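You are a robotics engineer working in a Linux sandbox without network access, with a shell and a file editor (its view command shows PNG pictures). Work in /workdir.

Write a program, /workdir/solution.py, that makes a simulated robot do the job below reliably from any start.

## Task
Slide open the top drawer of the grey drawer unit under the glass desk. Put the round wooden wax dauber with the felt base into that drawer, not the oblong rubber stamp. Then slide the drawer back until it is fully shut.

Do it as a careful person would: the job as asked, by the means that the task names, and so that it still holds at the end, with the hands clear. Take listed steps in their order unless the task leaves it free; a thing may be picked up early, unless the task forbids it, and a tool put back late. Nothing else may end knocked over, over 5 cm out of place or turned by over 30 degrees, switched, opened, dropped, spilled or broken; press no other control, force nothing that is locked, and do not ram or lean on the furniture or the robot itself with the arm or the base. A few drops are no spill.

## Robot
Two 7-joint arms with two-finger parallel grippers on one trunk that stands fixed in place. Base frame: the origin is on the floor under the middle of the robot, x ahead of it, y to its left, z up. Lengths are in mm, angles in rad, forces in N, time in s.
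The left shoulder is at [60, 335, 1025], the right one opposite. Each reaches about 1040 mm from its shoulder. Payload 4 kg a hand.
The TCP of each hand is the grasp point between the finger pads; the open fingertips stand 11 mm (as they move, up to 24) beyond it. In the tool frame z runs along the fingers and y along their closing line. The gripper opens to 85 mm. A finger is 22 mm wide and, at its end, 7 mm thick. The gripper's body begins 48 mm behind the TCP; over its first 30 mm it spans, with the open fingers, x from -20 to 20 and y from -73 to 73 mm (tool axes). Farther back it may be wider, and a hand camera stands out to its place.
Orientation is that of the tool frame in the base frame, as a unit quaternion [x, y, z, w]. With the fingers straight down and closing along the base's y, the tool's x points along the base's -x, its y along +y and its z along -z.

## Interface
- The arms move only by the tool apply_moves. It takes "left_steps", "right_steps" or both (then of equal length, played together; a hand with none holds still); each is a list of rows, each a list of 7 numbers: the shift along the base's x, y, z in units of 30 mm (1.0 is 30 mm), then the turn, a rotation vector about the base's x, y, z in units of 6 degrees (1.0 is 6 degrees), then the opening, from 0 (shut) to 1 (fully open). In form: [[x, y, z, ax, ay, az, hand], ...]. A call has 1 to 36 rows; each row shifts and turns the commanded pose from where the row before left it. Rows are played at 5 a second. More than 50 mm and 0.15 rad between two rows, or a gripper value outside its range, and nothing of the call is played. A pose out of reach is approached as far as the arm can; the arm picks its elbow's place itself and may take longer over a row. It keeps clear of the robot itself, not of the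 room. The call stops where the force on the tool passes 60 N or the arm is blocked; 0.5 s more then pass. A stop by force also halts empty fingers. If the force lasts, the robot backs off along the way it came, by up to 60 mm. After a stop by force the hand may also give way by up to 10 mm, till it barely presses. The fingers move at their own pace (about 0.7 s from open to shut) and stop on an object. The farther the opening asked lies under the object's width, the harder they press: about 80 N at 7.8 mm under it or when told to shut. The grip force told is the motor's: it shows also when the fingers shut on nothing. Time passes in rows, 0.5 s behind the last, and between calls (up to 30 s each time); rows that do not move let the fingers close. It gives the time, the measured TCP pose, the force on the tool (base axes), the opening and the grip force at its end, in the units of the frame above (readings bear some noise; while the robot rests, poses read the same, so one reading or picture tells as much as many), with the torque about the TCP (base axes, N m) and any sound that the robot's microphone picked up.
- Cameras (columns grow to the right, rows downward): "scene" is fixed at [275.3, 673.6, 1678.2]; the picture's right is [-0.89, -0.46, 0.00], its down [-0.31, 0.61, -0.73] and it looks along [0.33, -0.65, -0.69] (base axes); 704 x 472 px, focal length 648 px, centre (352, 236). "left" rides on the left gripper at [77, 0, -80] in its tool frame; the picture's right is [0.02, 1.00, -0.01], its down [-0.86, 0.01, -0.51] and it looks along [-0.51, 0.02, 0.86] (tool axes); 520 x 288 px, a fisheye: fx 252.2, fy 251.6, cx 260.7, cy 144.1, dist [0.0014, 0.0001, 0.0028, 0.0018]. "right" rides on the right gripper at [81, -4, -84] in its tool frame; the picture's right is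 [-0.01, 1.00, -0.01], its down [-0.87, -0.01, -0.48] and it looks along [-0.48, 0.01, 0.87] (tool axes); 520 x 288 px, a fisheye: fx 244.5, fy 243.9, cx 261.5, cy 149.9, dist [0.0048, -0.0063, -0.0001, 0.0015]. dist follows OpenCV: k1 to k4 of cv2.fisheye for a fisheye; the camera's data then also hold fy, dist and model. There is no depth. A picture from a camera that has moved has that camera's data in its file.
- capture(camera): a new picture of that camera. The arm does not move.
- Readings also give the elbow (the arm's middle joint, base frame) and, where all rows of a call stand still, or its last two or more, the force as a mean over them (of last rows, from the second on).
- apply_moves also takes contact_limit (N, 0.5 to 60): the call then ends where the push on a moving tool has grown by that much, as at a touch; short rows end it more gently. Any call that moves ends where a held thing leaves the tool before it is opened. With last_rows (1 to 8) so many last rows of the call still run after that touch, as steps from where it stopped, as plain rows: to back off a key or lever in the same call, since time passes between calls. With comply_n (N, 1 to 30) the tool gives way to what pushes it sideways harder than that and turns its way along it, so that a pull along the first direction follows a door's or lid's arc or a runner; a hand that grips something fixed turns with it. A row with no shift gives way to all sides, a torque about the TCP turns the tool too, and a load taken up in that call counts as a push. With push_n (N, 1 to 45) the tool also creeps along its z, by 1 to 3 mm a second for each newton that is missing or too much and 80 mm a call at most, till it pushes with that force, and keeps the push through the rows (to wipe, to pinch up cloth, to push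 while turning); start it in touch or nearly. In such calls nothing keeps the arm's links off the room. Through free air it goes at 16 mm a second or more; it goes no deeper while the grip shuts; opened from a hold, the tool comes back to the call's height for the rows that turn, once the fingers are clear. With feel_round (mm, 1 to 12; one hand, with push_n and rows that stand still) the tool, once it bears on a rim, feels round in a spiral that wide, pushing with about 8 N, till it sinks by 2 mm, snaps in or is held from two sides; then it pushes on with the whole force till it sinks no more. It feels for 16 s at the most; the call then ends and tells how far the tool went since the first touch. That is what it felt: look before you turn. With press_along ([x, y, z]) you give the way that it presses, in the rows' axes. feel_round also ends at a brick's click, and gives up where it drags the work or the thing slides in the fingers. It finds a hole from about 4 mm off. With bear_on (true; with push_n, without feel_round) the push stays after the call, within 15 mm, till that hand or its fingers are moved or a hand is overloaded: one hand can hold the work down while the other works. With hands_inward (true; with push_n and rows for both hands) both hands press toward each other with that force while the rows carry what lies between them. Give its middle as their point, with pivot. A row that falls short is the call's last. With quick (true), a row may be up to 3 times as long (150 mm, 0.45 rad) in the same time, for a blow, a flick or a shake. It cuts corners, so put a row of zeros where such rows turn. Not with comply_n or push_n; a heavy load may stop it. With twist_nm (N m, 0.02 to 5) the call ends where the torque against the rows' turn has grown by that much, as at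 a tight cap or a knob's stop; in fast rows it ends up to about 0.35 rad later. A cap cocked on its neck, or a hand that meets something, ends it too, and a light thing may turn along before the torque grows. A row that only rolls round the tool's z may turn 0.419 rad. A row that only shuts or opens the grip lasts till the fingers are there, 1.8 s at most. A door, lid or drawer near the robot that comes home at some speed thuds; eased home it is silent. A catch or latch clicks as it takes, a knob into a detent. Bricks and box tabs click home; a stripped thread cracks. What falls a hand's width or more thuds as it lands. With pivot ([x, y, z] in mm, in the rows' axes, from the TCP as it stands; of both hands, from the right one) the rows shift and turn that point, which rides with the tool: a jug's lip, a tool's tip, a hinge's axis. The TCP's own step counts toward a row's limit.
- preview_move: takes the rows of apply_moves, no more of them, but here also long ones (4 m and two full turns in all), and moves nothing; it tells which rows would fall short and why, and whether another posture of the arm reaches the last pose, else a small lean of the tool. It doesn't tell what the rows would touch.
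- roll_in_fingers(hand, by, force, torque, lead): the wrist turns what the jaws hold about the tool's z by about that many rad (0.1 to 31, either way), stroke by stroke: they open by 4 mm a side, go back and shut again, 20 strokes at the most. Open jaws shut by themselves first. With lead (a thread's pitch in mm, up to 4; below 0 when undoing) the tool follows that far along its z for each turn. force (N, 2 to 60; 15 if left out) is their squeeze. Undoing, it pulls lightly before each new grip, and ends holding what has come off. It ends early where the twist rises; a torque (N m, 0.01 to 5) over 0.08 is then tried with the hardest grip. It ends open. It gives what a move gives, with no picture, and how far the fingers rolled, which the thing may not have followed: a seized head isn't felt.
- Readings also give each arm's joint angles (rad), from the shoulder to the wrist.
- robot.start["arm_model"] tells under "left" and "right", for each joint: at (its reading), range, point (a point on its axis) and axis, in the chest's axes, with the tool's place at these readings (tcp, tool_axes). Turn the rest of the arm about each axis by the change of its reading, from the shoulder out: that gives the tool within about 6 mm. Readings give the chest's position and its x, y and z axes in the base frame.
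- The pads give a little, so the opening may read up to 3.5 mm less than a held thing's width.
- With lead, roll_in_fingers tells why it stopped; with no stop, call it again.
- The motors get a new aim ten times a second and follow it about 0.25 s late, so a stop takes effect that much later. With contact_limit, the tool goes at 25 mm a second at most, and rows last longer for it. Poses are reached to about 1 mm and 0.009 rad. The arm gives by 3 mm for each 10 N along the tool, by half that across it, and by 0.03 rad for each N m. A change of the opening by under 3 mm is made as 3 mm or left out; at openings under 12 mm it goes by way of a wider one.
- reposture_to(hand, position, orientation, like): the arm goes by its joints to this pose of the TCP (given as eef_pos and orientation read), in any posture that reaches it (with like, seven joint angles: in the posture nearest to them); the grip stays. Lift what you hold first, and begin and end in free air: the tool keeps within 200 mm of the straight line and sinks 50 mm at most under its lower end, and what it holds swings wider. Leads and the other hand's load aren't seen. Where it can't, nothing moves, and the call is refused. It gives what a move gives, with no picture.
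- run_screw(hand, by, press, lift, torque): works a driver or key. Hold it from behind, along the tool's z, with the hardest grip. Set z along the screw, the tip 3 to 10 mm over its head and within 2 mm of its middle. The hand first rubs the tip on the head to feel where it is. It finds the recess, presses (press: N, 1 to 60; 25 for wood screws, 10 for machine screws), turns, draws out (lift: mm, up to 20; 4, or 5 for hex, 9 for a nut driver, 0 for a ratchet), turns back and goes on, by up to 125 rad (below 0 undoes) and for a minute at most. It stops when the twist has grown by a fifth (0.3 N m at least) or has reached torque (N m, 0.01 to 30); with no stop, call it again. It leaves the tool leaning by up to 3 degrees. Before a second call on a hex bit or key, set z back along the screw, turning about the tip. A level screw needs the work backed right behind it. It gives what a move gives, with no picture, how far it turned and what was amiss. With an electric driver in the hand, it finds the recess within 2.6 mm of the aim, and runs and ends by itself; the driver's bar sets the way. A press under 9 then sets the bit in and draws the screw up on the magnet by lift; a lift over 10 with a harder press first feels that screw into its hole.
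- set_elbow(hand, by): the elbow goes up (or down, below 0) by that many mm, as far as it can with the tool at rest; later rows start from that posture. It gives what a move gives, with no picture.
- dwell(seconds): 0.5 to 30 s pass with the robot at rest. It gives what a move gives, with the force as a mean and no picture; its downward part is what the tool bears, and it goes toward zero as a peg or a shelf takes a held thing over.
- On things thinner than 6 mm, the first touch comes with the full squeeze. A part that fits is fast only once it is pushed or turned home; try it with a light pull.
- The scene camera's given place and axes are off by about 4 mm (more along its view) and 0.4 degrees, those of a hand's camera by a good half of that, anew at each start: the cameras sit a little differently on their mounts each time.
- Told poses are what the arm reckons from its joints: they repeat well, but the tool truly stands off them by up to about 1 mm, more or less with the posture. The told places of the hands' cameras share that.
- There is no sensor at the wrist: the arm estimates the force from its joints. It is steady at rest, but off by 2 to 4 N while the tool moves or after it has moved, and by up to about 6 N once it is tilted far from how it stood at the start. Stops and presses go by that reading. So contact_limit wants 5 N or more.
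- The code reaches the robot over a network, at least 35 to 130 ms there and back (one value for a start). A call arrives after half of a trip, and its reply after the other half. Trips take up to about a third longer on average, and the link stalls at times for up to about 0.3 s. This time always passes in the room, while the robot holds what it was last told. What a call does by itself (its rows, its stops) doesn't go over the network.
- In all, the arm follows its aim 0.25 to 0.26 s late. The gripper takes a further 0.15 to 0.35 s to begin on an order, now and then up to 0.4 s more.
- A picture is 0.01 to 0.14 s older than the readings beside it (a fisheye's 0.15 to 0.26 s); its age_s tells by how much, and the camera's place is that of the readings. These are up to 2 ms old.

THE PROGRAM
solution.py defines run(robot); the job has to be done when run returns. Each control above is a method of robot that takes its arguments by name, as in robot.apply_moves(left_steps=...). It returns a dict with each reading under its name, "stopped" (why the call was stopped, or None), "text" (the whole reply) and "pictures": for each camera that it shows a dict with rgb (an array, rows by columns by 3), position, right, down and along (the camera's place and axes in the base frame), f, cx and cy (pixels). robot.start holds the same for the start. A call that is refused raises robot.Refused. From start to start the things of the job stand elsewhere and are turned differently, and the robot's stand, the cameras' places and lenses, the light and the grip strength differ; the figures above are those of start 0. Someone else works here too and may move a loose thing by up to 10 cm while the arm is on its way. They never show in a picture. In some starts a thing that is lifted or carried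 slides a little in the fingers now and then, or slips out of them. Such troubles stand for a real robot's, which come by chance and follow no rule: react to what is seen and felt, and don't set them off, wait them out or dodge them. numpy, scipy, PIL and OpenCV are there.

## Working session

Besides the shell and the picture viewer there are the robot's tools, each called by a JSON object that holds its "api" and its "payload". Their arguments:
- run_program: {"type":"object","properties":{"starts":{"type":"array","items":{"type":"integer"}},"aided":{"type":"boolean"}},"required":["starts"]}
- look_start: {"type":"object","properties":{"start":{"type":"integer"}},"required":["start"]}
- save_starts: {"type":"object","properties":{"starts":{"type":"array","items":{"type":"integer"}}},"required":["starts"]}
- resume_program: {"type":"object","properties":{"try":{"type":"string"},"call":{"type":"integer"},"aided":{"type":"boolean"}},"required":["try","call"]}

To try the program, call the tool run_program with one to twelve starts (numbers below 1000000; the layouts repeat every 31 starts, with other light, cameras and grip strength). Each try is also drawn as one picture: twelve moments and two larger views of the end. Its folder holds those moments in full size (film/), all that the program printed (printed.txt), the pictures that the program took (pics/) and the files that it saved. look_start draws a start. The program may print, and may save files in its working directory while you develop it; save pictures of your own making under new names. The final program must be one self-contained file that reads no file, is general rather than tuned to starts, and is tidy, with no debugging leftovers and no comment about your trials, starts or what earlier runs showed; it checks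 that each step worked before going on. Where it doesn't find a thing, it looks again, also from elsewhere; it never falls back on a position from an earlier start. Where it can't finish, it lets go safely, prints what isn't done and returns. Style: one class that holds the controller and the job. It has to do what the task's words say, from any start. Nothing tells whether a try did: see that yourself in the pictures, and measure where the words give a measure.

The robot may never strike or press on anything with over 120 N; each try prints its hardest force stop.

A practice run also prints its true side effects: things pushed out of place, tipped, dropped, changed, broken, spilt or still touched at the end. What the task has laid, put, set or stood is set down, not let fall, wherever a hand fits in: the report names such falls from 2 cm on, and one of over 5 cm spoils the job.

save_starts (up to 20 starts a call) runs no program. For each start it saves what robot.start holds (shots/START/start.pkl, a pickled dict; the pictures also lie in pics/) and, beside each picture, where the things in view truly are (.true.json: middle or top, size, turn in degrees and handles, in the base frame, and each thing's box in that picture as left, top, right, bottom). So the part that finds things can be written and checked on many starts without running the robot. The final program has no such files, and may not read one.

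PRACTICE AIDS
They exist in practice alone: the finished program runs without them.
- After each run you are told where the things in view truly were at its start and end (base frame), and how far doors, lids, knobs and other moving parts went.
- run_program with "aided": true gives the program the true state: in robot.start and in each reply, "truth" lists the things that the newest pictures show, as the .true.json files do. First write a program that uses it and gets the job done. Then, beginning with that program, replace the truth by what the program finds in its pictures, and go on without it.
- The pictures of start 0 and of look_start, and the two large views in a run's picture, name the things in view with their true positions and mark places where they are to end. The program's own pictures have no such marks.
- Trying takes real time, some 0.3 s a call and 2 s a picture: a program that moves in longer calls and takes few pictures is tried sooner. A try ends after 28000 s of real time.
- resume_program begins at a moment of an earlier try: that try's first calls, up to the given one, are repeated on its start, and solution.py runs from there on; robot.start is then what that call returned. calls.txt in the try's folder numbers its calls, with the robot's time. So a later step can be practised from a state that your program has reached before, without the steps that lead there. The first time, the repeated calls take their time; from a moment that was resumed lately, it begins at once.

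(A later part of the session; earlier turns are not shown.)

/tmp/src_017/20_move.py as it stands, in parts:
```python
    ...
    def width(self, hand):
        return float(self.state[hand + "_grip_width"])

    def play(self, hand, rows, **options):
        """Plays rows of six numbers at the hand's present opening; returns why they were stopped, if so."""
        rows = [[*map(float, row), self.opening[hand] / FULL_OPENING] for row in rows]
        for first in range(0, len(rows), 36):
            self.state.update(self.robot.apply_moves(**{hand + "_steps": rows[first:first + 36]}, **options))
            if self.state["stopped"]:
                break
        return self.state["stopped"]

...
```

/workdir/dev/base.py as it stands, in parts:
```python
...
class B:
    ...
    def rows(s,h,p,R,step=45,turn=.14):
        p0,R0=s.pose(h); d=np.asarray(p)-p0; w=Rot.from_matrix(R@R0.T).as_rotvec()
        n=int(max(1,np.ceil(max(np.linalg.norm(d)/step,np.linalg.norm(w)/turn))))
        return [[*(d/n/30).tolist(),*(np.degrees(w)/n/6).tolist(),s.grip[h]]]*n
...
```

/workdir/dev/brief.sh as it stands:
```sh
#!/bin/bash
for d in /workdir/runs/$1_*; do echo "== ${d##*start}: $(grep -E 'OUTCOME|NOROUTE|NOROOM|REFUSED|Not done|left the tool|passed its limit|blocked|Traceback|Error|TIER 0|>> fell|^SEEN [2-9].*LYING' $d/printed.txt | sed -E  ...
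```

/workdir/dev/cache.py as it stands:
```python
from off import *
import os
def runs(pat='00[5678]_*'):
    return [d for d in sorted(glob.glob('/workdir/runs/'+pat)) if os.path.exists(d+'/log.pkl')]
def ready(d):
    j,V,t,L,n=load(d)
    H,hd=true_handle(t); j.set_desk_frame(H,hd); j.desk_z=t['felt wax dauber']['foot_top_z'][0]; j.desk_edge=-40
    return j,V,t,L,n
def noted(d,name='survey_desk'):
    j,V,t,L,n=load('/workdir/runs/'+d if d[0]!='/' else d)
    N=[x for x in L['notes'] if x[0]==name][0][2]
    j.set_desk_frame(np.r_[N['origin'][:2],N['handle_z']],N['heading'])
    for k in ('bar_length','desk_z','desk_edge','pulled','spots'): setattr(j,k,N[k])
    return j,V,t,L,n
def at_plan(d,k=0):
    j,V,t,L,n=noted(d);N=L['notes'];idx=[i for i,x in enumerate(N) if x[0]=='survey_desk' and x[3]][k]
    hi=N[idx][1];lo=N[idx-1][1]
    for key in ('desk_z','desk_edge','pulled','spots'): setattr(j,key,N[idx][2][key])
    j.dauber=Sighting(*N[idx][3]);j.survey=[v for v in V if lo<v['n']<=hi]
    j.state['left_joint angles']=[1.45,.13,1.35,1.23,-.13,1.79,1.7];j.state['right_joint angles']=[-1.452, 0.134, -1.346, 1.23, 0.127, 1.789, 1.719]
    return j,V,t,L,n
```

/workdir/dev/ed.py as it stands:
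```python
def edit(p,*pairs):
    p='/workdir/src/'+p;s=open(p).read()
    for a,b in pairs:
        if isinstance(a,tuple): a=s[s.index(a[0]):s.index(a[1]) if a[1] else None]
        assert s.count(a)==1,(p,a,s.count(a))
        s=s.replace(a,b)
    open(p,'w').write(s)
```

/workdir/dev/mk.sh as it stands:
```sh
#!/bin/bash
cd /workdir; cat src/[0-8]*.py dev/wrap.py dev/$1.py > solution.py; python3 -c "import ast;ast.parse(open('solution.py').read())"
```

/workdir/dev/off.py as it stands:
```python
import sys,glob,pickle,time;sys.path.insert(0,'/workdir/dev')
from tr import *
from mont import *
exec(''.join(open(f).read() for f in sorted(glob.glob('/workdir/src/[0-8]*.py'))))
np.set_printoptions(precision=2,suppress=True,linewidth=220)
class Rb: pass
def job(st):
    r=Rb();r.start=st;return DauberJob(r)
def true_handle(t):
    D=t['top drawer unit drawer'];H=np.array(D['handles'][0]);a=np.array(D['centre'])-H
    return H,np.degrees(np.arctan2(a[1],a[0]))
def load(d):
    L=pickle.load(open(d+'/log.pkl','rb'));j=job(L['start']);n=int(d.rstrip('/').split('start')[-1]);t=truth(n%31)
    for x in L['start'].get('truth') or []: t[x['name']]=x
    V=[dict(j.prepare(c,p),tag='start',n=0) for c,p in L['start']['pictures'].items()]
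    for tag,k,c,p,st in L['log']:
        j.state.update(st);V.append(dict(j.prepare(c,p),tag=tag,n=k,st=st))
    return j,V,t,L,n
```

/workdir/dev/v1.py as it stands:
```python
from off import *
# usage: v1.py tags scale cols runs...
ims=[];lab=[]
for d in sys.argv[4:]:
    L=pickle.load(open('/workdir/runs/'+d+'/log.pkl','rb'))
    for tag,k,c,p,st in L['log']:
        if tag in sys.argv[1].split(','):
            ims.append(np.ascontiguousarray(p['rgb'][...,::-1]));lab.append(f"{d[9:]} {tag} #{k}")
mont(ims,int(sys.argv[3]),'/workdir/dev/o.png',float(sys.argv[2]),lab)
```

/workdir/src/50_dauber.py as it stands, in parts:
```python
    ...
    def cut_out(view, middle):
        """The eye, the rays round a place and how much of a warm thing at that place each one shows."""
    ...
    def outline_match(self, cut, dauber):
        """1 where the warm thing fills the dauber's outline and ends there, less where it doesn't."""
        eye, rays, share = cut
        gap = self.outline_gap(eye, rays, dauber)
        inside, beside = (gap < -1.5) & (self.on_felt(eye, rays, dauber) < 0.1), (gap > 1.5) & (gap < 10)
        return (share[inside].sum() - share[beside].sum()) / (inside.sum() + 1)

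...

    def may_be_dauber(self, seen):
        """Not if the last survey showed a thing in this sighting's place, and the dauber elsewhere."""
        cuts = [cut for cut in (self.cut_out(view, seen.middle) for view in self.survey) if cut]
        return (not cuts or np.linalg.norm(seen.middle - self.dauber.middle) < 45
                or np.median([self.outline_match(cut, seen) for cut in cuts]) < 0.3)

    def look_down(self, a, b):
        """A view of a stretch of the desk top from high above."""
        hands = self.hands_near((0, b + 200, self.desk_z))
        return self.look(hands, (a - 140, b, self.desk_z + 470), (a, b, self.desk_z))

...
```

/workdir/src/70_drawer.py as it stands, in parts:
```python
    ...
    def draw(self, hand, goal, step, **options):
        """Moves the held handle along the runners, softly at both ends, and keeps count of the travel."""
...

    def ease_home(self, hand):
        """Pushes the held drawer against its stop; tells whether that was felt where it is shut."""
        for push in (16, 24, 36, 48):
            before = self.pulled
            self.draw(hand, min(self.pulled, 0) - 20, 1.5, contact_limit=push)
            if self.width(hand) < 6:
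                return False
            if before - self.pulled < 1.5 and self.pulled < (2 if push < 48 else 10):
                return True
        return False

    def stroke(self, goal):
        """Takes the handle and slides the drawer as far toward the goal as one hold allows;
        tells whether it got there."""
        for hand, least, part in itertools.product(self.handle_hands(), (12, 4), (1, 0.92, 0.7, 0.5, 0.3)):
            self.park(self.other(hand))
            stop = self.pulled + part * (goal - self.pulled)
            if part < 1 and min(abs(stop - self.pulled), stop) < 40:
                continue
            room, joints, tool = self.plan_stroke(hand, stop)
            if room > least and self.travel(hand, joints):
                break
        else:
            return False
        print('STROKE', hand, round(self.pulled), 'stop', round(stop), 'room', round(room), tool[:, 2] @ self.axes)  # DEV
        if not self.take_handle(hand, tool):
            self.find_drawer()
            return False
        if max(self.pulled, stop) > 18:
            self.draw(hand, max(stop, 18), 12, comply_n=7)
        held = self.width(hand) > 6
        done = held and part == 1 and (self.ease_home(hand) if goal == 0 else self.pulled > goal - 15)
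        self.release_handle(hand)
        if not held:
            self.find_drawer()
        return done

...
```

```bash
head -1 /tmp/may.txt; grep REAL /tmp/may.txt | cut -c1-120 | head -70; echo; grep other /tmp/may.txt | cut -c1-120; ps aux --sort=-%cpu | head -5 | cut -c1-150; nproc
```

```text
54
011_64_2 3 REAL  [-32.  98.] 0.98 med -0.06 [-0.04, -0.06, -0.14, -0.02, -0.14]
011_64_2 6 REAL  [-32.  99.] 0.99 med -0.08 [-0.08, -0.07, -0.12, 0.01, -0.13]
011_64_4 3 REAL  [-43.  47.] 0.98 med -0.11 [-0.06, -0.14, -0.16, -0.04, -0.11]
011_64_4 6 REAL  [-42.  48.] 0.99 med -0.14 [-0.11, -0.17, -0.21, -0.11, -0.14]
011_78_1 3 REAL  [109.  59.] 0.99 med -0.08 [-0.0, -0.03, -0.12, -0.17, -0.05, -0.14]
011_78_1 6 REAL  [108.  59.] 0.99 med -0.06 [-0.04, 0.02, -0.07, -0.14, -0.02, -0.12]
013_1014_1 3 REAL  [203. 268.] 0.98 med -0.22 [-0.2, -0.16, -0.16, -0.32, -0.27, -0.23]
013_1014_1 6 REAL  [203. 268.] 0.97 med -0.21 [-0.17, -0.16, -0.11, -0.37, -0.3, -0.25]
013_101_1 3 REAL  [18. 94.] 0.99 med 0.07 [0.03, 0.18, 0.06, -0.06, 0.07, 0.11]
013_101_1 6 REAL  [18. 92.] 0.99 med 0.07 [0.08, 0.2, 0.04, -0.05, 0.05, 0.14]
013_90_1 3 REAL  [ 40. 405.] 0.98 med -0.06 [-0.06, -0.01, -0.04, -0.11, -0.06, -0.08]
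013_90_1 6 REAL  [ 39. 405.] 0.97 med -0.06 [-0.05, -0.04, -0.04, -0.15, -0.07, -0.1]
014_105_1 3 REAL  [34. -9.] 0.98 med 0.10 [0.12, 0.11, 0.08, 0.05, 0.12, 0.08]
014_105_1 6 REAL  [ 35. -10.] 0.98 med 0.08 [0.09, 0.09, 0.05, 0.02, 0.13, 0.07]
014_77_1 3 REAL  [ 49. 269.] 0.98 med -0.11 [0.09, -0.2, -0.07, 0.09, -0.16, -0.11, -0.23]
014_77_1 6 REAL  [ 48. 269.] 0.98 med -0.12 [0.07, -0.08, 0.09, -0.16, -0.17, -0.19]
014_89_2 3 REAL  [ 70. 204.] 0.99 med -0.13 [-0.08, -0.12, -0.1, -0.19, -0.14, -0.16]
014_89_2 6 REAL  [ 70. 204.] 0.99 med -0.11 [-0.1, -0.07, -0.08, -0.12, -0.13, -0.17]
015_133_1 3 REAL  [222. 414.] 0.95 med 0.01 [0.01, 0.01, 0.09, -0.0, -0.04, -0.05]
015_133_1 6 REAL  [223. 414.] 0.95 med -0.01 [-0.01, 0.04, 0.06, -0.03, -0.02, -0.06]
015_144_1 3 REAL  [194. 203.] 0.98 med 0.06 [0.06, 0.08, 0.06, -0.07, -0.03, 0.19]
015_144_1 6 REAL  [195. 202.] 0.97 med 0.07 [0.08, 0.1, 0.05, -0.05, -0.04, 0.21]
017_133_1 3 REAL  [227. 396.] 0.96 med 0.01 [0.0, 0.04, 0.08, -0.02, 0.02, -0.08]
017_133_1 6 REAL  [227. 395.] 0.95 med -0.01 [0.01, 0.05, 0.04, -0.05, -0.04, -0.06]
017_159_1 3 REAL  [179. 481.] 0.97 med -0.12 [-0.16, -0.02, -0.01, -0.14, -0.1, -0.19]
017_159_1 6 REAL  [179. 481.] 0.97 med -0.13 [-0.11, -0.04, -0.03, -0.18, -0.15, -0.2]
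017_185_1 3 REAL  [202. 438.] 0.97 med -0.21 [-0.21, -0.17, -0.16, -0.3, -0.22, -0.39]
017_185_1 6 REAL  [203. 438.] 0.96 med -0.26 [-0.27, -0.19, -0.18, -0.35, -0.25, -0.36]
018_0_1 3 REAL  [197. 299.] 0.91 med -1.92 [-0.8, -1.41, -2.32, -42.6, -5.43, -1.52]
018_0_1 3 REAL  [190. 304.] 0.79 med -0.11 [-0.09, -0.03, -0.05, -0.2, -0.13, -0.22]
018_0_1 6 REAL  [196. 300.] 0.88 med -1.96 [-0.85, -1.39, -2.37, -35.0, -4.9, -1.55]
018_0_1 6 REAL  [192. 303.] 0.76 med -0.15 [-0.08, -0.1, -0.07, -0.23, -0.25, -0.21]
018_0_2 3 REAL  [153. 316.] 0.93 med -1.33 [-0.15, -1.22, -1.78, -1.3, -2.31, -1.35]
018_0_2 3 REAL  [145. 320.] 0.75 med -0.01 [-0.07, -0.03, 0.01, 0.11, 0.02, -0.16]
018_0_2 6 REAL  [153. 316.] 0.94 med -1.36 [-0.23, -1.34, -1.54, -1.52, -1.35, -1.37]
018_0_2 6 REAL  [146. 319.] 0.76 med -0.10 [-0.1, -0.06, -0.11, 0.07, -0.1, -0.24]
018_12_1 3 REAL  [125. 141.] 0.92 med -0.51 [-0.93, -0.11, -0.09, 0.02, -0.9, -3.25]
018_12_1 6 REAL  [124. 141.] 0.91 med -0.52 [-0.96, -0.18, -0.12, 0.03, -0.86, -3.44]
018_12_2 3 REAL  [108. 241.] 0.96 med 0.07 [0.06, 0.07, 0.08, 0.04, 0.07, -0.01]
018_12_2 6 REAL  [108. 241.] 0.97 med 0.07 [0.06, 0.09, 0.11, 0.03, 0.14, -0.01]
018_13_1 3 REAL  [221.  67.] 0.94 med -0.68 [-0.17, -0.85, -1.96, -1.26, -0.51, -0.11]
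018_13_1 6 REAL  [223.  68.] 0.91 med -0.76 [-0.22, -0.96, -1.81, -1.42, -0.56, -0.14]
018_19_1 3 REAL  [ 51. 375.] 0.94 med -0.91 [-2.06, -0.91, -0.31, -0.32, -1.75]
018_19_1 6 REAL  [ 51. 375.] 0.95 med -1.06 [-2.25, -1.06, -0.31, -0.33, -2.17]
018_2_1 3 REAL  [118. 241.] 0.96 med -0.35 [-0.22, -0.48, -1.47, -0.48, -0.18, 0.01]
018_2_1 6 REAL  [118. 241.] 0.96 med -0.37 [-0.28, -0.46, -1.6, -0.5, -0.22, -0.01]
018_2_2 3 REAL  [ 95. 152.] 0.95 med -0.35 [-1.27, -0.37, -0.34, -0.13, -0.12, -1.01]
018_2_2 6 REAL  [ 95. 152.] 0.95 med -0.30 [-1.21, -0.32, -0.29, -0.14, -0.14, -0.95]
018_3_2 3 REAL  [141. 223.] 0.98 med -0.28 [-0.26, -0.28, -0.27, -0.44, -0.39, -0.08]
018_3_2 6 REAL  [141. 224.] 0.97 med -0.33 [-0.32, -0.25, -0.33, -0.45, -0.38, -0.05]
018_3_3 3 REAL  [205. 329.] 0.95 med -2.34 [-4.49, -1.96, -0.8, -1.03, -2.72, -12.8]
018_3_3 3 REAL  [205. 325.] 0.74 med -0.27 [-0.29, -0.2, -0.24, -0.07, -0.3, -0.43]
018_3_3 6 REAL  [205. 328.] 0.94 med -2.24 [-4.07, -1.96, -0.76, -0.93, -2.52, -9.79]
018_3_3 6 REAL  [205. 325.] 0.70 med -0.28 [-0.28, -0.27, -0.22, -0.02, -0.37, -0.38]
018_9_1 3 REAL  [223. 375.] 0.97 med 0.01 [0.03, 0.06, 0.04, -0.0, 0.0, -0.08]
018_9_1 6 REAL  [222. 375.] 0.95 med -0.01 [0.0, 0.06, 0.08, -0.02, -0.05, -0.08]
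018_9_2 3 REAL  [306. 435.] 0.83 med -0.02 [0.01, 0.04, 0.1, -0.06, -0.06, -0.05]
018_9_2 3 REAL  [302. 433.] 0.78 med -0.03 [-0.05, -0.04, -0.09, -0.02, 0.05, 0.0]
018_9_2 9 REAL  [308. 436.] 0.84 med 0.02 [0.06, 0.06, 0.06, -0.01, -0.05, -0.13]
018_9_2 9 REAL  [302. 437.] 0.79 med 0.04 [0.19, 0.08, 0.13, -0.0, -0.01, -0.12]
018_9_2 9 REAL  [293. 436.] 0.79 med 0.04 [0.13, -0.07, -0.06, 0.02, 0.07, 0.06]
018_9_2 9 REAL  [293. 436.] 0.77 med 0.09 [0.16, -0.02, -0.04, 0.08, 0.1, 0.1]

011_64_3 3 other [-156. -286.] 0.67 med 0.27 [0.4, 0.14]
011_64_4 6 other [-165. -277.] 0.66 med 0.24 [0.24, 0.55, 0.06]
011_64_6 3 other [-159.  305.] 0.75 med 0.43 [0.39, 0.46]
011_64_6 3 other [-154.  303.] 0.79 med 0.03 [0.28, -0.22]
011_64_6 3 other [-154.   -9.] 0.70 med 0.18 [0.27, 0.18, 0.09]
011_64_6 3 other [-148.    1.] 0.71 med 0.08 [0.08, 0.13, -0.42]
011_64_6 3 other [-151.  529.] 0.70 med 0.17 [0.1, 0.24]
011_64_6 7 other [-159.  305.] 0.75 med 0.43 [0.39, 0.46]
011_64_6 7 other [-154.  303.] 0.79 med 0.03 [0.28, -0.22]
011_64_6 7 other [-154.   -9.] 0.70 med 0.18 [0.27, 0.18, 0.09]
011_64_6 7 other [-148.    1.] 0.71 med 0.08 [0.08, 0.13, -0.42]
013_1014_1 6 other [-36. -52.] 0.66 med 0.35 [0.52, 0.35, 0.21]
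013_65_2 3 other [157. 399.] 0.89 med -0.40 [-0.41, -0.43, -0.45, -0.15, -0.39, -0.21]
013_65_2 3 other [47. 82.] 0.67 med 0.32 [0.42, 0.44, 0.32, 0.24, 0.22]
013_65_2 7 other [155. 399.] 0.97 med -0.40 [-0.41, -0.39, -0.5, -0.15, -0.55, -0.29]
013_65_2 7 other [102. 906.] 0.72 med 0.37 [0.48, 0.37, 0.3]
013_65_2 7 other [160. 403.] 0.69 med -0.24 [-0.26, -0.23, -0.22, -0.11, -0.35, -0.42]
013_90_1 3 other [-52. 249.] 0.74 med 0.15 [0.15, -0.01, 0.23]
013_90_1 3 other [-56. -42.] 0.69 med 0.38 [0.38, 0.44, 0.19]
013_90_1 6 other [-56. -44.] 0.72 med 0.39 [0.39, 0.43, 0.16]
014_69_1 3 other [-47. 562.] 0.70 med 0.49 [0.49, 0.36, 0.49]
014_73_1 3 other [450. 420.] 0.74 med 0.57 [0.69, 0.74, 0.72, 0.45, -0.22, 0.43]
014_73_1 3 other [443. 420.] 0.68 med 0.62 [0.67, 0.68, 0.65, 0.59, -0.22, 0.6]
014_73_1 6 other [449. 419.] 0.73 med 0.57 [0.69, 0.75, 0.72, 0.46, -0.22, 0.42]
014_73_1 6 other [169. 113.] 0.71 med 0.55 [0.64, 0.46, 0.03, 0.19, 0.7, 0.74]
014_73_2 3 other [450. 419.] 0.73 med 0.61 [0.69, 0.73, 0.73, 0.53, -0.19, 0.51]
014_73_2 3 other [438. 422.] 0.68 med 0.51 [0.47, 0.69, 0.64, 0.5, -0.22, 0.51]
014_73_2 6 other [451. 420.] 0.73 med 0.62 [0.7, 0.72, 0.71, 0.55, -0.15, 0.54]
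014_73_2 6 other [170. 112.] 0.69 med 0.54 [0.62, 0.47, -0.01, 0.17, 0.75, 0.72]
014_76_1 3 other [-46. 238.] 0.80 med 0.23 [0.29, 0.17, 0.39, 0.13]
014_76_1 3 other [332. -56.] 0.68 med 0.54 [0.54, 0.58, 0.59, 0.23, 0.45]
014_76_1 6 other [-47. 239.] 0.78 med 0.24 [0.32, 0.17, 0.39, 0.15]
014_76_1 6 other [-48. -29.] 0.70 med 0.32 [0.37, 0.32, 0.11]
014_76_2 3 other [-45. 240.] 0.78 med 0.29 [0.7, 0.29, 0.75, 0.05, 0.12]
014_76_2 3 other [331. -56.] 0.69 med 0.52 [0.56, 0.52, 0.57, 0.17, 0.44]
014_76_2 3 other [-45.   0.] 0.68 med 0.30 [0.12, 0.64, 0.3, 0.2, 0.47]
014_76_2 6 other [329. -50.] 0.71 med 0.60 [0.66, 0.6, 0.63, 0.18, 0.48]
014_76_2 6 other [331. -47.] 0.71 med 0.59 [0.67, 0.59, 0.65, 0.12, 0.46]
014_76_2 6 other [325. -46.] 0.68 med 0.46 [0.44, 0.46, 0.67, 0.34, 0.61]
014_77_1 6 other [-90.  45.] 0.71 med 0.56 [0.32, 0.56, 0.62]
014_77_2 6 other [-89.  39.] 0.67 med 0.34 [0.28, 0.4, 0.28, 0.65]
014_91_1 3 other [-49. 242.] 0.76 med 0.28 [0.36, 0.15, 0.28]
017_159_1 3 other [248. 954.] 0.69 med 0.32 [0.28, 0.32, 0.47, 0.32, 0.28]
017_159_3 3 other [-50. 878.] 0.72 med -0.13 [-0.09, -0.17, 0.14, -0.22]
017_159_3 3 other [-43. 872.] 0.77 med -0.09 [0.1, -0.28, 0.18, -0.27]
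017_159_3 3 other [ 81. 638.] 0.73 med -0.27 [-0.22, -0.27, -0.61]
017_159_3 7 other [ 48. 400.] 0.79 med 0.47 [0.48, 0.39, 0.52, 0.4, 0.47]
017_159_3 7 other [305. 245.] 0.69 med -0.13 [-0.11, -0.12, -0.17, 0.53, -0.14, -0.19]
017_159_3 7 other [ 49. 406.] 0.73 med 0.37 [-0.56, 0.37, 0.41, 0.38, 0.07]
017_159_3 7 other [-75. 289.] 0.67 med 0.27 [0.28, 0.25, 0.27]
017_159_3 7 other [287. 267.] 0.71 med 0.19 [-0.34, -0.38, 0.29, 0.7, 0.49, 0.09]
017_176_2 3 other [-82. 423.] 0.68 med -0.06 [-0.06, -25.55, 0.41]
017_176_2 10 other [ -83. -232.] 0.67 med 0.42 [0.43, 0.42, 0.25]
017_181_3 3 other [416. -69.] 0.71 med 0.33 [0.72, 0.62, -0.36, 0.03]
017_181_3 3 other [405. -69.] 0.69 med 0.53 [0.63, 0.79, 0.53, -0.4, 0.38]
017_181_3 5 other [411. -68.] 0.77 med 0.38 [0.76, 0.68, -0.38, 0.07]
017_181_3 5 other [403. -69.] 0.71 med 0.46 [0.63, 0.72, 0.46, -0.38, 0.35]
017_185_1 6 other [-35. 298.] 0.73 med 0.36 [0.57, 0.33, 0.36]
018_0_1 6 other [ 60. 506.] 0.72 med 0.64 [0.74, 0.64, 0.55, 0.68, 0.6]
018_0_1 6 other [ 59. 504.] 0.69 med 0.56 [0.61, 0.56, 0.41, 0.29, 0.68]
018_0_2 3 other [ -80. -219.] 0.78 med 0.36 [0.36, 0.38, 0.12]
018_0_2 3 other [-79.  29.] 0.67 med 0.35 [0.36, 0.42, 0.18, 0.35]
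018_0_2 6 other [ -81. -219.] 0.77 med 0.37 [0.37, 0.37, 0.13]
018_0_2 6 other [ 60. 506.] 0.71 med 0.61 [0.65, 0.61, 0.51, 0.47, 0.67]
018_0_2 6 other [ 60. 506.] 0.71 med 0.53 [0.56, 0.53, 0.37, 0.4, 0.66]
018_12_1 3 other [215. -85.] 0.72 med 0.57 [0.58, 0.66, 0.64, 0.56, 0.49, 0.37]
018_12_1 3 other [330. 473.] 0.66 med 0.49 [0.68, 0.55, 0.47, 0.51, 0.29, 0.2]
018_12_1 3 other [209. -77.] 0.71 med 0.55 [0.47, 0.63, 0.66, 0.63, 0.48, 0.37]
018_12_1 6 other [207. -73.] 0.71 med 0.61 [0.52, 0.74, 0.65, 0.79, 0.58, 0.43]
018_12_2 3 other [214. -78.] 0.74 med 0.65 [0.67, 0.71, 0.67, 0.62, 0.55, 0.59]
018_12_2 6 other [214. -79.] 0.75 med 0.67 [0.67, 0.73, 0.73, 0.66, 0.62, 0.61]
018_13_1 3 other [-44. 212.] 0.83 med 0.59 [0.38, 0.79, 0.59]
018_13_1 6 other [-44. 214.] 0.80 med 0.61 [0.41, 0.76, 0.61]
018_13_1 6 other [  96. -338.] 0.73 med 0.33 [0.28, 0.48, 0.1, 0.38]
018_13_1 6 other [-41. 211.] 0.71 med 0.15 [0.01, 0.28]
018_19_1 3 other [-48. 505.] 0.69 med 0.32 [0.32, 0.43, 0.32, 0.24]
018_19_1 3 other [ -48. -304.] 0.68 med 0.28 [0.36, 0.28, 0.1]
018_19_1 6 other [ -48. -303.] 0.68 med 0.29 [0.37, 0.29, 0.1]
018_1_3 3 other [-44. 190.] 0.71 med 0.35 [0.35, 0.77, 0.19]
018_2_1 3 other [-71. 543.] 0.72 med 0.49 [0.63, 0.36]
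018_2_1 3 other [249. -91.] 0.68 med 0.59 [0.66, 0.67, 0.64, 0.55, 0.53, 0.47]
018_2_1 6 other [-72. 547.] 0.70 med 0.46 [0.6, 0.32]
018_2_2 3 other [-71. 541.] 0.73 med 0.44 [0.85, 0.57, 0.32, 0.19]
018_2_2 3 other [-70. 541.] 0.71 med 0.45 [0.85, 0.56, 0.33, 0.17]
018_2_2 3 other [-76.  31.] 0.68 med 0.45 [0.39, 0.59, 0.45]
018_2_2 6 other [-71. 541.] 0.73 med 0.45 [0.85, 0.58, 0.33, 0.18]
018_2_2 6 other [-71. 544.] 0.71 med 0.44 [0.84, 0.55, 0.33, 0.2]
018_3_1 6 other [-42. 221.] 0.68 med 0.24 [0.24, 0.29, 0.18]
018_3_1 6 other [-48. 825.] 0.67 med 0.35 [0.44, 0.35, 0.2]
018_3_2 3 other [-45. 264.] 0.67 med 0.40 [0.5, 0.24, 0.72, 0.3]
018_3_3 6 other [-44. 581.] 0.72 med 0.43 [0.42, 0.53, 0.45, 0.05]
018_7_3 3 other [-51. 237.] 0.69 med 0.26 [0.22, 0.29]
018_7_3 5 other [-51. 237.] 0.69 med 0.26 [0.22, 0.29]
018_7_3 5 other [-48. -38.] 0.67 med 0.17 [0.45, 0.17, 0.01]
USER       PID %CPU %MEM    VSZ   RSS TTY      STAT START   TIME COMMAND
root         1  0.2  0.3  66092 14108 ?        S<Ll 07:38   1:22 /process_api --firecracker-init --addr 0.0.0.0:2024 --max-ws-buffer-size 32768 --bloc
2
```

```bash
kill -- -$(cat /tmp/bash_jobs.1000/028639e94461/pid); cd /workdir/dev && python3 - <<'E'
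from ed import edit
edit('50_dauber.py',(("    def may_be_dauber","    def look_down"),'''    def may_be_dauber(self, seen):
        """A middling match isn't the dauber if the last survey showed a thing in its place, and the dauber elsewhere."""
        cuts = [cut for cut in (self.cut_out(view, seen.middle) for view in self.survey) if cut]
        return (seen.match > 0.92 or not cuts or np.linalg.norm(seen.middle - self.dauber.middle) < 45
                or np.median([self.outline_match(cut, seen) for cut in cuts]) < 0.45)

'''))
edit('20_move.py',("""            self.state.update(self.robot.apply_moves(**{hand + "_steps": rows[first:first + 36]}, **options))
""","""            reply = self.robot.apply_moves(**{hand + "_steps": rows[first:first + 36]}, **options)
            self.state.update({"heard": "", **reply})
"""))
edit('70_drawer.py',(("    def ease_home","    def stroke"),'''    def ease_home(self, hand):
        """Pushes the held drawer, harder if need be, until its catch clicks or it goes no farther;
        tells whether that was where it is shut."""
        for push in (16, 24, 36, 48):
            before = self.pulled
            self.draw(hand, min(self.pulled, 0) - 20, 1.5, contact_limit=push)
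            if self.pulled < 10 and "click" in str(self.state["heard"]):
                return True
            if self.width(hand) < 6:
                return False
            if before - self.pulled < 1.5 and self.pulled < (2 if push < 48 else 10):
                return True
        return False

'''))
E
grep -rn "heard" /workdir/runs/01[5-9]*/printed.txt | sed -E "s/.*(\['.*)/\1/" | sort | uniq -c | sort -rn | head
```

```text
     42 ['heard: click']
     17 ['heard: thud']
```

```bash
cd /workdir && bash dev/mk.sh full
```

```text
(no output)
```

{"api": "run_program", "payload": {"starts": [195,186,187,188,192,193,194,197,198,199]}}

```text
start 195: the program ran to its end; ended at 320 s after 107 calls; force stops 0; side effects: none; picture: runs/020_start195/film.png
truly, at the start (base frame, mm): top drawer unit drawer middle [1031.0, -30.0, 515.0], slid to 0.0 (shut 0.0, open 512.0); felt wax dauber middle [971.0, 285.0, 854.0], turned -93.0 degrees
truly, at the end (base frame, mm): top drawer unit drawer middle [1031.0, -30.0, 515.0], slid to 0.1 (shut 0.0, open 512.0); felt wax dauber middle [988.0, -72.0, 524.0], turned 36.0 degrees
truly, parts that move: top drawer unit drawer slides from 0 (shut) to 512 (open) mm: 0 at the start, 0 to 286 on the way, 0.1 at the end; middle drawer unit drawer slides from 0 (shut) to 512 (open) mm: 0 at the start, 0 to 0 on the way, 0 at the end

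start 186: the program ran to its end; ended at 247 s after 86 calls; force stops 0; side effects: none; picture: runs/020_start186/film.png
truly, at the start (base frame, mm): top drawer unit drawer middle [1066.0, -190.0, 563.0], slid to 0.0 (shut 0.0, open 463.0); felt wax dauber middle [950.0, 179.0, 881.0], turned 41.0 degrees
truly, at the end (base frame, mm): top drawer unit drawer middle [1066.0, -190.0, 563.0], slid to 0.2 (shut 0.0, open 463.0); felt wax dauber middle [1041.0, -131.0, 578.0], turned 16.0 degrees
truly, parts that move: top drawer unit drawer slides from 0 (shut) to 463 (open) mm: 0 at the start, 0 to 322.3 on the way, 0.2 at the end; middle drawer unit drawer slides from 0 (shut) to 463 (open) mm: 0 at the start, 0 to 0 on the way, 0 at the end

start 187: the program ran to its end; ended at 274 s after 93 calls; force stops 0; side effects: none; picture: runs/020_start187/film.png
truly, at the start (base frame, mm): top drawer unit drawer middle [982.0, -274.0, 482.0], slid to 0.0 (shut 0.0, open 438.0); felt wax dauber middle [987.0, 105.0, 759.0], turned -97.0 degrees
truly, at the end (base frame, mm): top drawer unit drawer middle [982.0, -274.0, 482.0], slid to 0.0 (shut 0.0, open 438.0); felt wax dauber middle [957.0, -274.0, 495.0], turned -141.0 degrees
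truly, parts that move: top drawer unit drawer slides from 0 (shut) to 438 (open) mm: 0 at the start, 0 to 290.9 on the way, 0 at the end; middle drawer unit drawer slides from 0 (shut) to 438 (open) mm: 0 at the start, 0 to 0 on the way, 0 at the end; bottom drawer unit drawer slides from 0 (shut) to 438 (open) mm: 0 at the start, 0 to 0 on the way, 0 at the end

start 188: the program ran to its end; ended at 241 s after 85 calls; force stops 0; side effects: none; picture: runs/020_start188/film.png
truly, at the start (base frame, mm): top drawer unit drawer middle [1040.0, -195.0, 514.0], slid to 0.0 (shut 0.0, open 417.0); felt wax dauber middle [933.0, -93.0, 812.0], turned 168.0 degrees
truly, at the end (base frame, mm): top drawer unit drawer middle [1040.0, -195.0, 514.0], slid to 0.0 (shut 0.0, open 417.0); felt wax dauber middle [996.0, -173.0, 530.0], turned -176.0 degrees
truly, parts that move: top drawer unit drawer slides from 0 (shut) to 417 (open) mm: 0 at the start, 0 to 296.8 on the way, 0 at the end; middle drawer unit drawer slides from 0 (shut) to 417 (open) mm: 0 at the start, 0 to 0 on the way, 0 at the end; spray bottle trigger turns from 0 (shut) to 20 (open) degrees: -0 at the start, -0 to -0 on the way, -0 at the end

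start 192: the program ran to its end; ended at 541 s after 169 calls; force stops 0; side effects: none; picture: runs/020_start192/film.png
truly, at the start (base frame, mm): top drawer unit drawer middle [996.0, -71.0, 481.0], slid to -0.0 (shut 0.0, open 478.0); felt wax dauber middle [732.0, 350.0, 766.0], turned 39.0 degrees; bore oil refill bottle cap middle [828.0, 180.0, 871.0], turned 63.0 degrees; bore oil refill bottle middle [828.0, 180.0, 808.0], turned 63.0 degrees
truly, at the end (base frame, mm): top drawer unit drawer middle [996.0, -71.0, 481.0], slid to 0.0 (shut 0.0, open 478.0)
truly, parts that move: top drawer unit drawer slides from 0 (shut) to 478 (open) mm: -0 at the start, -0 to 272.8 on the way, 0 at the end; middle drawer unit drawer slides from 0 (shut) to 478 (open) mm: 0 at the start, 0 to 0 on the way, 0 at the end; bottom drawer unit drawer slides from 0 (shut) to 478 (open) mm: 0 at the start, 0 to 0 on the way, 0 at the end; kit case lid turns from 0 (shut) to 200 (open) degrees: 189.6 at the start, 189.6 to 189.6 on the way, 189.6 at the end; kit case zip slides from 0 (shut) to 95 (open) mm: -0 at the start, -0 to -0 on the way, -0 at the end

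start 193: the program ran to its end; ended at 336 s after 118 calls; force stops 0; side effects: none; picture: runs/020_start193/film.png
truly, at the start (base frame, mm): top drawer unit drawer middle [997.0, -124.0, 496.0], slid to 0.0 (shut 0.0, open 444.0); felt wax dauber middle [954.0, 292.0, 790.0], turned 1.0 degrees
truly, at the end (base frame, mm): top drawer unit drawer middle [997.0, -124.0, 496.0], slid to 0.2 (shut 0.0, open 444.0); felt wax dauber middle [964.0, -149.0, 508.0], turned 6.0 degrees
truly, parts that move: top drawer unit drawer slides from 0 (shut) to 444 (open) mm: 0 at the start, 0 to 301.2 on the way, 0.2 at the end; middle drawer unit drawer slides from 0 (shut) to 444 (open) mm: 0 at the start, 0 to 0 on the way, 0 at the end; bottom drawer unit drawer slides from 0 (shut) to 444 (open) mm: 0 at the start, 0 to 0 on the way, 0 at the end

start 194: the program ran to its end; ended at 393 s after 133 calls; force stops 0; side effects: none; picture: runs/020_start194/film.png
truly, at the start (base frame, mm): top drawer unit drawer middle [1006.0, -251.0, 530.0], slid to -0.0 (shut 0.0, open 466.0); felt wax dauber middle [749.0, -75.0, 816.0], turned 2.0 degrees
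truly, at the end (base frame, mm): top drawer unit drawer middle [1006.0, -251.0, 530.0], slid to 0.1 (shut 0.0, open 466.0); felt wax dauber middle [963.0, -194.0, 545.0], turned 20.0 degrees
truly, parts that move: top drawer unit drawer slides from 0 (shut) to 466 (open) mm: -0 at the start, -0 to 329.2 on the way, 0.1 at the end; middle drawer unit drawer slides from 0 (shut) to 466 (open) mm: 0 at the start, 0 to 0 on the way, 0 at the end

start 197: the program ran to its end; ended at 255 s after 97 calls; force stops 0; side effects: none; picture: runs/020_start197/film.png
truly, at the start (base frame, mm): top drawer unit drawer middle [919.0, 524.0, 452.0], slid to 0.0 (shut 0.0, open 422.0); felt wax dauber middle [739.0, 463.0, 699.0], turned -56.0 degrees; kitchen roll middle [664.0, 617.0, 778.0], turned 102.0 degrees; bore oil refill bottle cap middle [808.0, 570.0, 794.0], turned -166.0 degrees; bore oil refill bottle middle [808.0, 570.0, 736.0], turned -166.0 degrees
truly, at the end (base frame, mm): top drawer unit drawer middle [919.0, 524.0, 452.0], slid to 0.0 (shut 0.0, open 422.0)
truly, parts that move: top drawer unit drawer slides from 0 (shut) to 422 (open) mm: 0 at the start, 0 to 303.6 on the way, 0 at the end; middle drawer unit drawer slides from 0 (shut) to 422 (open) mm: 0 at the start, 0 to 0 on the way, 0 at the end; bottom drawer unit drawer slides from 0 (shut) to 422 (open) mm: 0 at the start, 0 to 0 on the way, 0 at the end

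start 198: the program ran to its end; ended at 355 s after 116 calls; force stops 0; side effects: none; picture: runs/020_start198/film.png
truly, at the start (base frame, mm): top drawer unit drawer middle [1027.0, -280.0, 499.0], slid to 0.0 (shut 0.0, open 511.0); felt wax dauber middle [865.0, -231.0, 824.0], turned 71.0 degrees; lab beaker middle [823.0, -69.0, 847.0], turned 19.0 degrees
truly, at the end (base frame, mm): top drawer unit drawer middle [1027.0, -280.0, 499.0], slid to 0.0 (shut 0.0, open 511.0); felt wax dauber middle [929.0, -242.0, 514.0], turned 76.0 degrees
truly, parts that move: top drawer unit drawer slides from 0 (shut) to 511 (open) mm: 0 at the start, 0 to 290.9 on the way, 0 at the end; middle drawer unit drawer slides from 0 (shut) to 511 (open) mm: 0 at the start, 0 to 0 on the way, 0 at the end

start 199: the program ran to its end; ended at 224 s after 81 calls; force stops 0; side effects: none; picture: runs/020_start199/film.png
truly, at the start (base frame, mm): top drawer unit drawer middle [1065.0, -163.0, 542.0], slid to 0.0 (shut 0.0, open 506.0); felt wax dauber middle [992.0, 11.0, 860.0], turned 104.0 degrees
truly, at the end (base frame, mm): top drawer unit drawer middle [1065.0, -163.0, 542.0], slid to 0.0 (shut 0.0, open 506.0); felt wax dauber middle [968.0, -83.0, 557.0], turned 170.0 degrees
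truly, parts that move: top drawer unit drawer slides from 0 (shut) to 506 (open) mm: 0 at the start, 0 to 279.8 on the way, 0 at the end; middle drawer unit drawer slides from 0 (shut) to 506 (open) mm: 0 at the start, 0 to 0 on the way, 0 at the end
```

```bash
cd /workdir && bash dev/brief.sh 020; grep -v '^ *$' runs/020_start192/printed.txt | sed -n '/>> transfer_dauber/,$p' | grep -v 'repos' | cut -c1-230 | head -130
```

```text
== 186: stowed;
== 187: stowed;
== 188: stowed;
== 192: SLIP[639.2, -83.2, 737.7];lost;>> fell_into_drawer 73;SEEN 4 [([-29.0, 827.0, 767.0], '', 0.79), ([-23.0, 822.0, 764.0], 'LYING', 0.8)];SEEN 5 [([98.0, 965.0, 766.0], 'LYING', 0.75)];Not done: putting the dauber into the drawer (the dauber isn't to be seen).;
== 193: missed;stowed;
== 194: missed;stowed;
== 195: SLIP[667.5, -66.9, 857.5];lost;>> fell_into_drawer 70;SEEN 5 [([-60.0, -42.0, 524.0], 'LYING', 0.92)];
== 197: NOROOM;NOROOM;NOROOM;NOROOM;NOROOM;NOROOM;NOROOM;NOROOM;NOROOM;NOROOM;NOROOM;NOROOM;NOROOM;NOROOM;NOROOM;stowed;NOROOM;NOROOM;NOROOM;NOROOM;NOROOM;NOROOM;
== 198: missed;stowed;
== 199: stowed;
>> transfer_dauber 46
TIER 1 5
PLAN left 150 262 merit 70 [59.05 32.09 19.91  0.56] [232  90   0] 126.0 
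PLAN left 150 228 merit 90 [58.21 28.98 19.96  0.68] [312  68   0] -142.0 [[13, 432, 782], [12, 433, 810], [-3, 421, 810], [-11, 68, 810], [-106, 6, 810]]
PLAN right 158 484 merit 57 [43.35 27.64  7.27  0.51] [44 35  0] -16.0 
PLAN right 158 248 merit 84 [46.81 32.81 14.49  0.3 ] [48 41  0] -37.0 [[13, 432, 782], [6, 425, 810], [-3, 68, 810], [-3, 68, 810], [-91, 51, 810]]
>> take_dauber 51
   # 52 apply left 178.1 n2 [714.7, 369.6, 878.2] F [-1.9, 0.3, -0.2] w 66.4 el [ 382.  325. 1295.]  
CLOSE 0.99 [-1.58  0.51 -0.24]
   # 54 apply left 181.2 n12 [724.3, 359.1, 825.0] F [-0.4, -0.2, 0.0] w 66.4 el [ 402.  324. 1269.]  
CLOSE 0.99 [0.22 0.24 0.14]
   # 56 apply left 184.1 n10 [732.4, 349.6, 782.0] F [-1.1, 0.4, 0.4] w 66.4 el [ 420.  322. 1243.]  
CLOSE 0.93 [ 0.11  0.56 -0.49]
   # 58 apply left 185.9 n2 [732.3, 349.4, 782.7] F [-1.4, 0.4, 1.0] w 37.2 el [ 419.  322. 1244.]  
>> carry 58
   # 59 apply left 187.1 n3 [730.4, 350.7, 810.3] F [-1.4, 0.3, -0.4] w 37.2 el [ 410.  319. 1257.]  
   # 60 apply left 188.1 n2 [718.5, 336.9, 811.2] F [-1.6, -0.4, 0.1] w 37.2 el [ 402.  311. 1269.]  
   # 61 apply left 192.7 n20 [728.7, -15.2, 810.8] F [-1.4, -0.2, -0.5] w 37.2 el [ 363.  113. 1220.]  
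   # 62 apply left 194.7 n7 [638.8, -82.4, 809.7] F [-1.9, -0.1, -0.1] w 37.2 el [ 299.   71. 1254.]  
   # 63 apply left 196.1 n15 [639.2, -83.2, 737.7] F [-2.4, 0.8, -0.7] w 0.0 el [ 322.   63. 1217.] stopped in row 5 (left hand): the held thing left the tool; the commanded pose is now the  ['heard: thud']
   # 64 apply left 197.1 n2 [639.2, -83.2, 737.6] F [-2.0, 0.3, -0.1] w 0.0 el [ 322.   63. 1217.]  
   # 65 apply left 198.8 n2 [639.2, -83.2, 737.6] F [-2.1, 0.3, -0.2] w 65.6 el [ 322.   63. 1217.]  
   # 66 apply left 200.2 n4 [638.7, -83.4, 768.0] F [-2.2, -0.8, 0.2] w 65.6 el [ 313.   67. 1234.]  
OUTCOME lost
>> survey_desk 66
SEEN 3 []
>> fell_into_drawer 73
SEEN 5 []
>> survey_desk 89
SEEN 4 [([-29.0, 827.0, 767.0], '', 0.79), ([-23.0, 822.0, 764.0], 'LYING', 0.8)]
SEEN 7 []
SEEN 7 []
>> survey_desk 126
SEEN 5 [([98.0, 965.0, 766.0], 'LYING', 0.75)]
SEEN 8 []
Not done: putting the dauber into the drawer (the dauber isn't to be seen).
>> shut_drawer 147
STROKE right 274 stop 0 room 14 [ 0.56  0.5  -0.66]
   # 156 apply right 506.2 n2 [428.5, -140.1, 545.3] F [0.3, 2.5, 0.7] w 42.0 el [ 475. -379.  974.]  
   # 157 apply right 510.6 n19 [468.0, -100.1, 493.5] F [0.3, 1.5, 0.5] w 41.6 el [ 473. -347.  948.]  
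   # 158 apply right 512.2 n2 [470.3, -100.4, 494.8] F [2.1, 3.9, 4.0] w 11.6 el [ 474. -348.  950.]  
   # 159 apply right 517.8 n25 [724.1, -86.8, 494.9] F [-2.8, 4.9, 5.3] w 11.6 el [ 476. -371.  978.]  
   # 160 apply right 519.4 n30 [741.4, -85.9, 494.8] F [12.3, 9.9, -1.5] w 11.6 el [ 475. -375.  969.] stopped in row 5 (right hand): the force on the tool changed by as much as was asked; the  ['heard: click']
   # 161 apply right 521.9 n2 [742.6, -86.0, 494.8] F [0.6, 2.2, 1.2] w 42.0 el [ 474. -377.  968.]  
   # 162 apply right 523.2 n4 [710.0, -111.5, 523.4] F [1.5, 2.0, 0.2] w 42.0 el [ 477. -388. 1013.]  
   # 163 apply right 524.8 n2 [710.2, -111.3, 523.5] F [1.3, 1.7, 0.2] w 85.2 el [ 477. -388. 1013.]  
>> find_drawer 163
PULLED -2.0 2.2 [0.25 0.69 0.35 0.07]
END 541.2
```

View /workdir/runs/020_start192/film.png

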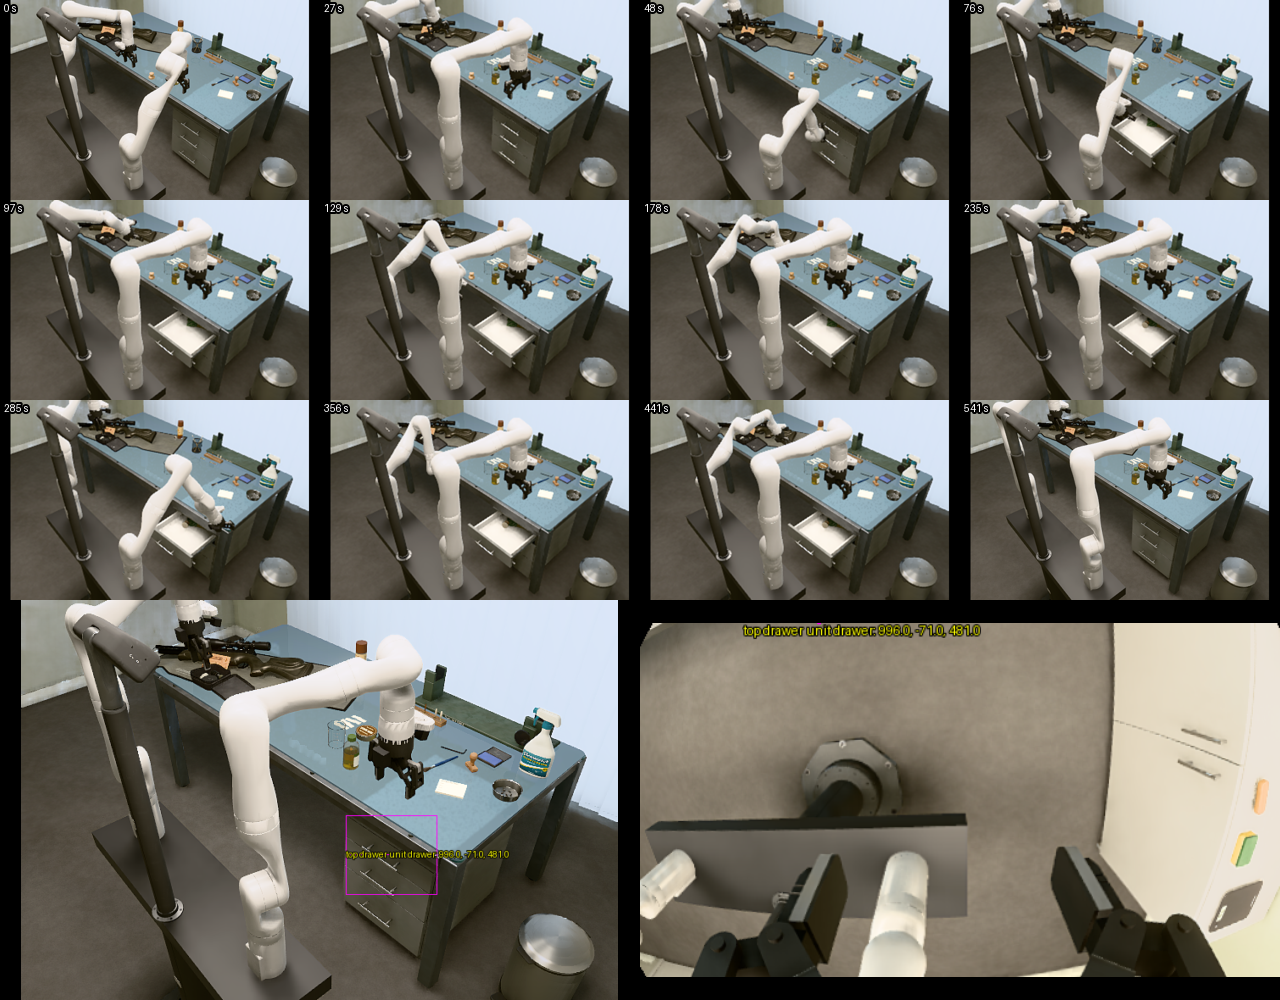

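```bash
cd /workdir/dev && python3 v1.py fell 1.0 3 ../runs/020_start192; cat t_fell.py
```

```text
from cache import *
import io,contextlib
from multiprocessing import Pool
def one(d):
    j,V,t,L,n=noted(d,'fell_into_drawer');N=L['notes'];i=[k for k,x in enumerate(N) if x[0]=='fell_into_drawer'][0]
    j.dauber=Sighting(*N[i][3]);U=[v for v in V if N[i-1][1]<v['n']<=N[i][1]];f=io.StringIO()
    with contextlib.redirect_stdout(f): j.find_dauber(U,(60-j.pulled,-190),(120,190),FLOOR_LEVEL*j.handle_z,0.6)
    return d+' '+f.getvalue().strip().replace('.0','')
if __name__=='__main__':
    with Pool(2) as p:
        for s in p.imap(one,'011_start80 013_start65 013_start90 014_start76 015_start147 015_start148 017_start176 017_start181 018_start0 018_start1 018_start29 018_start7 018_start9'.split()): print(s,flush=True)
```

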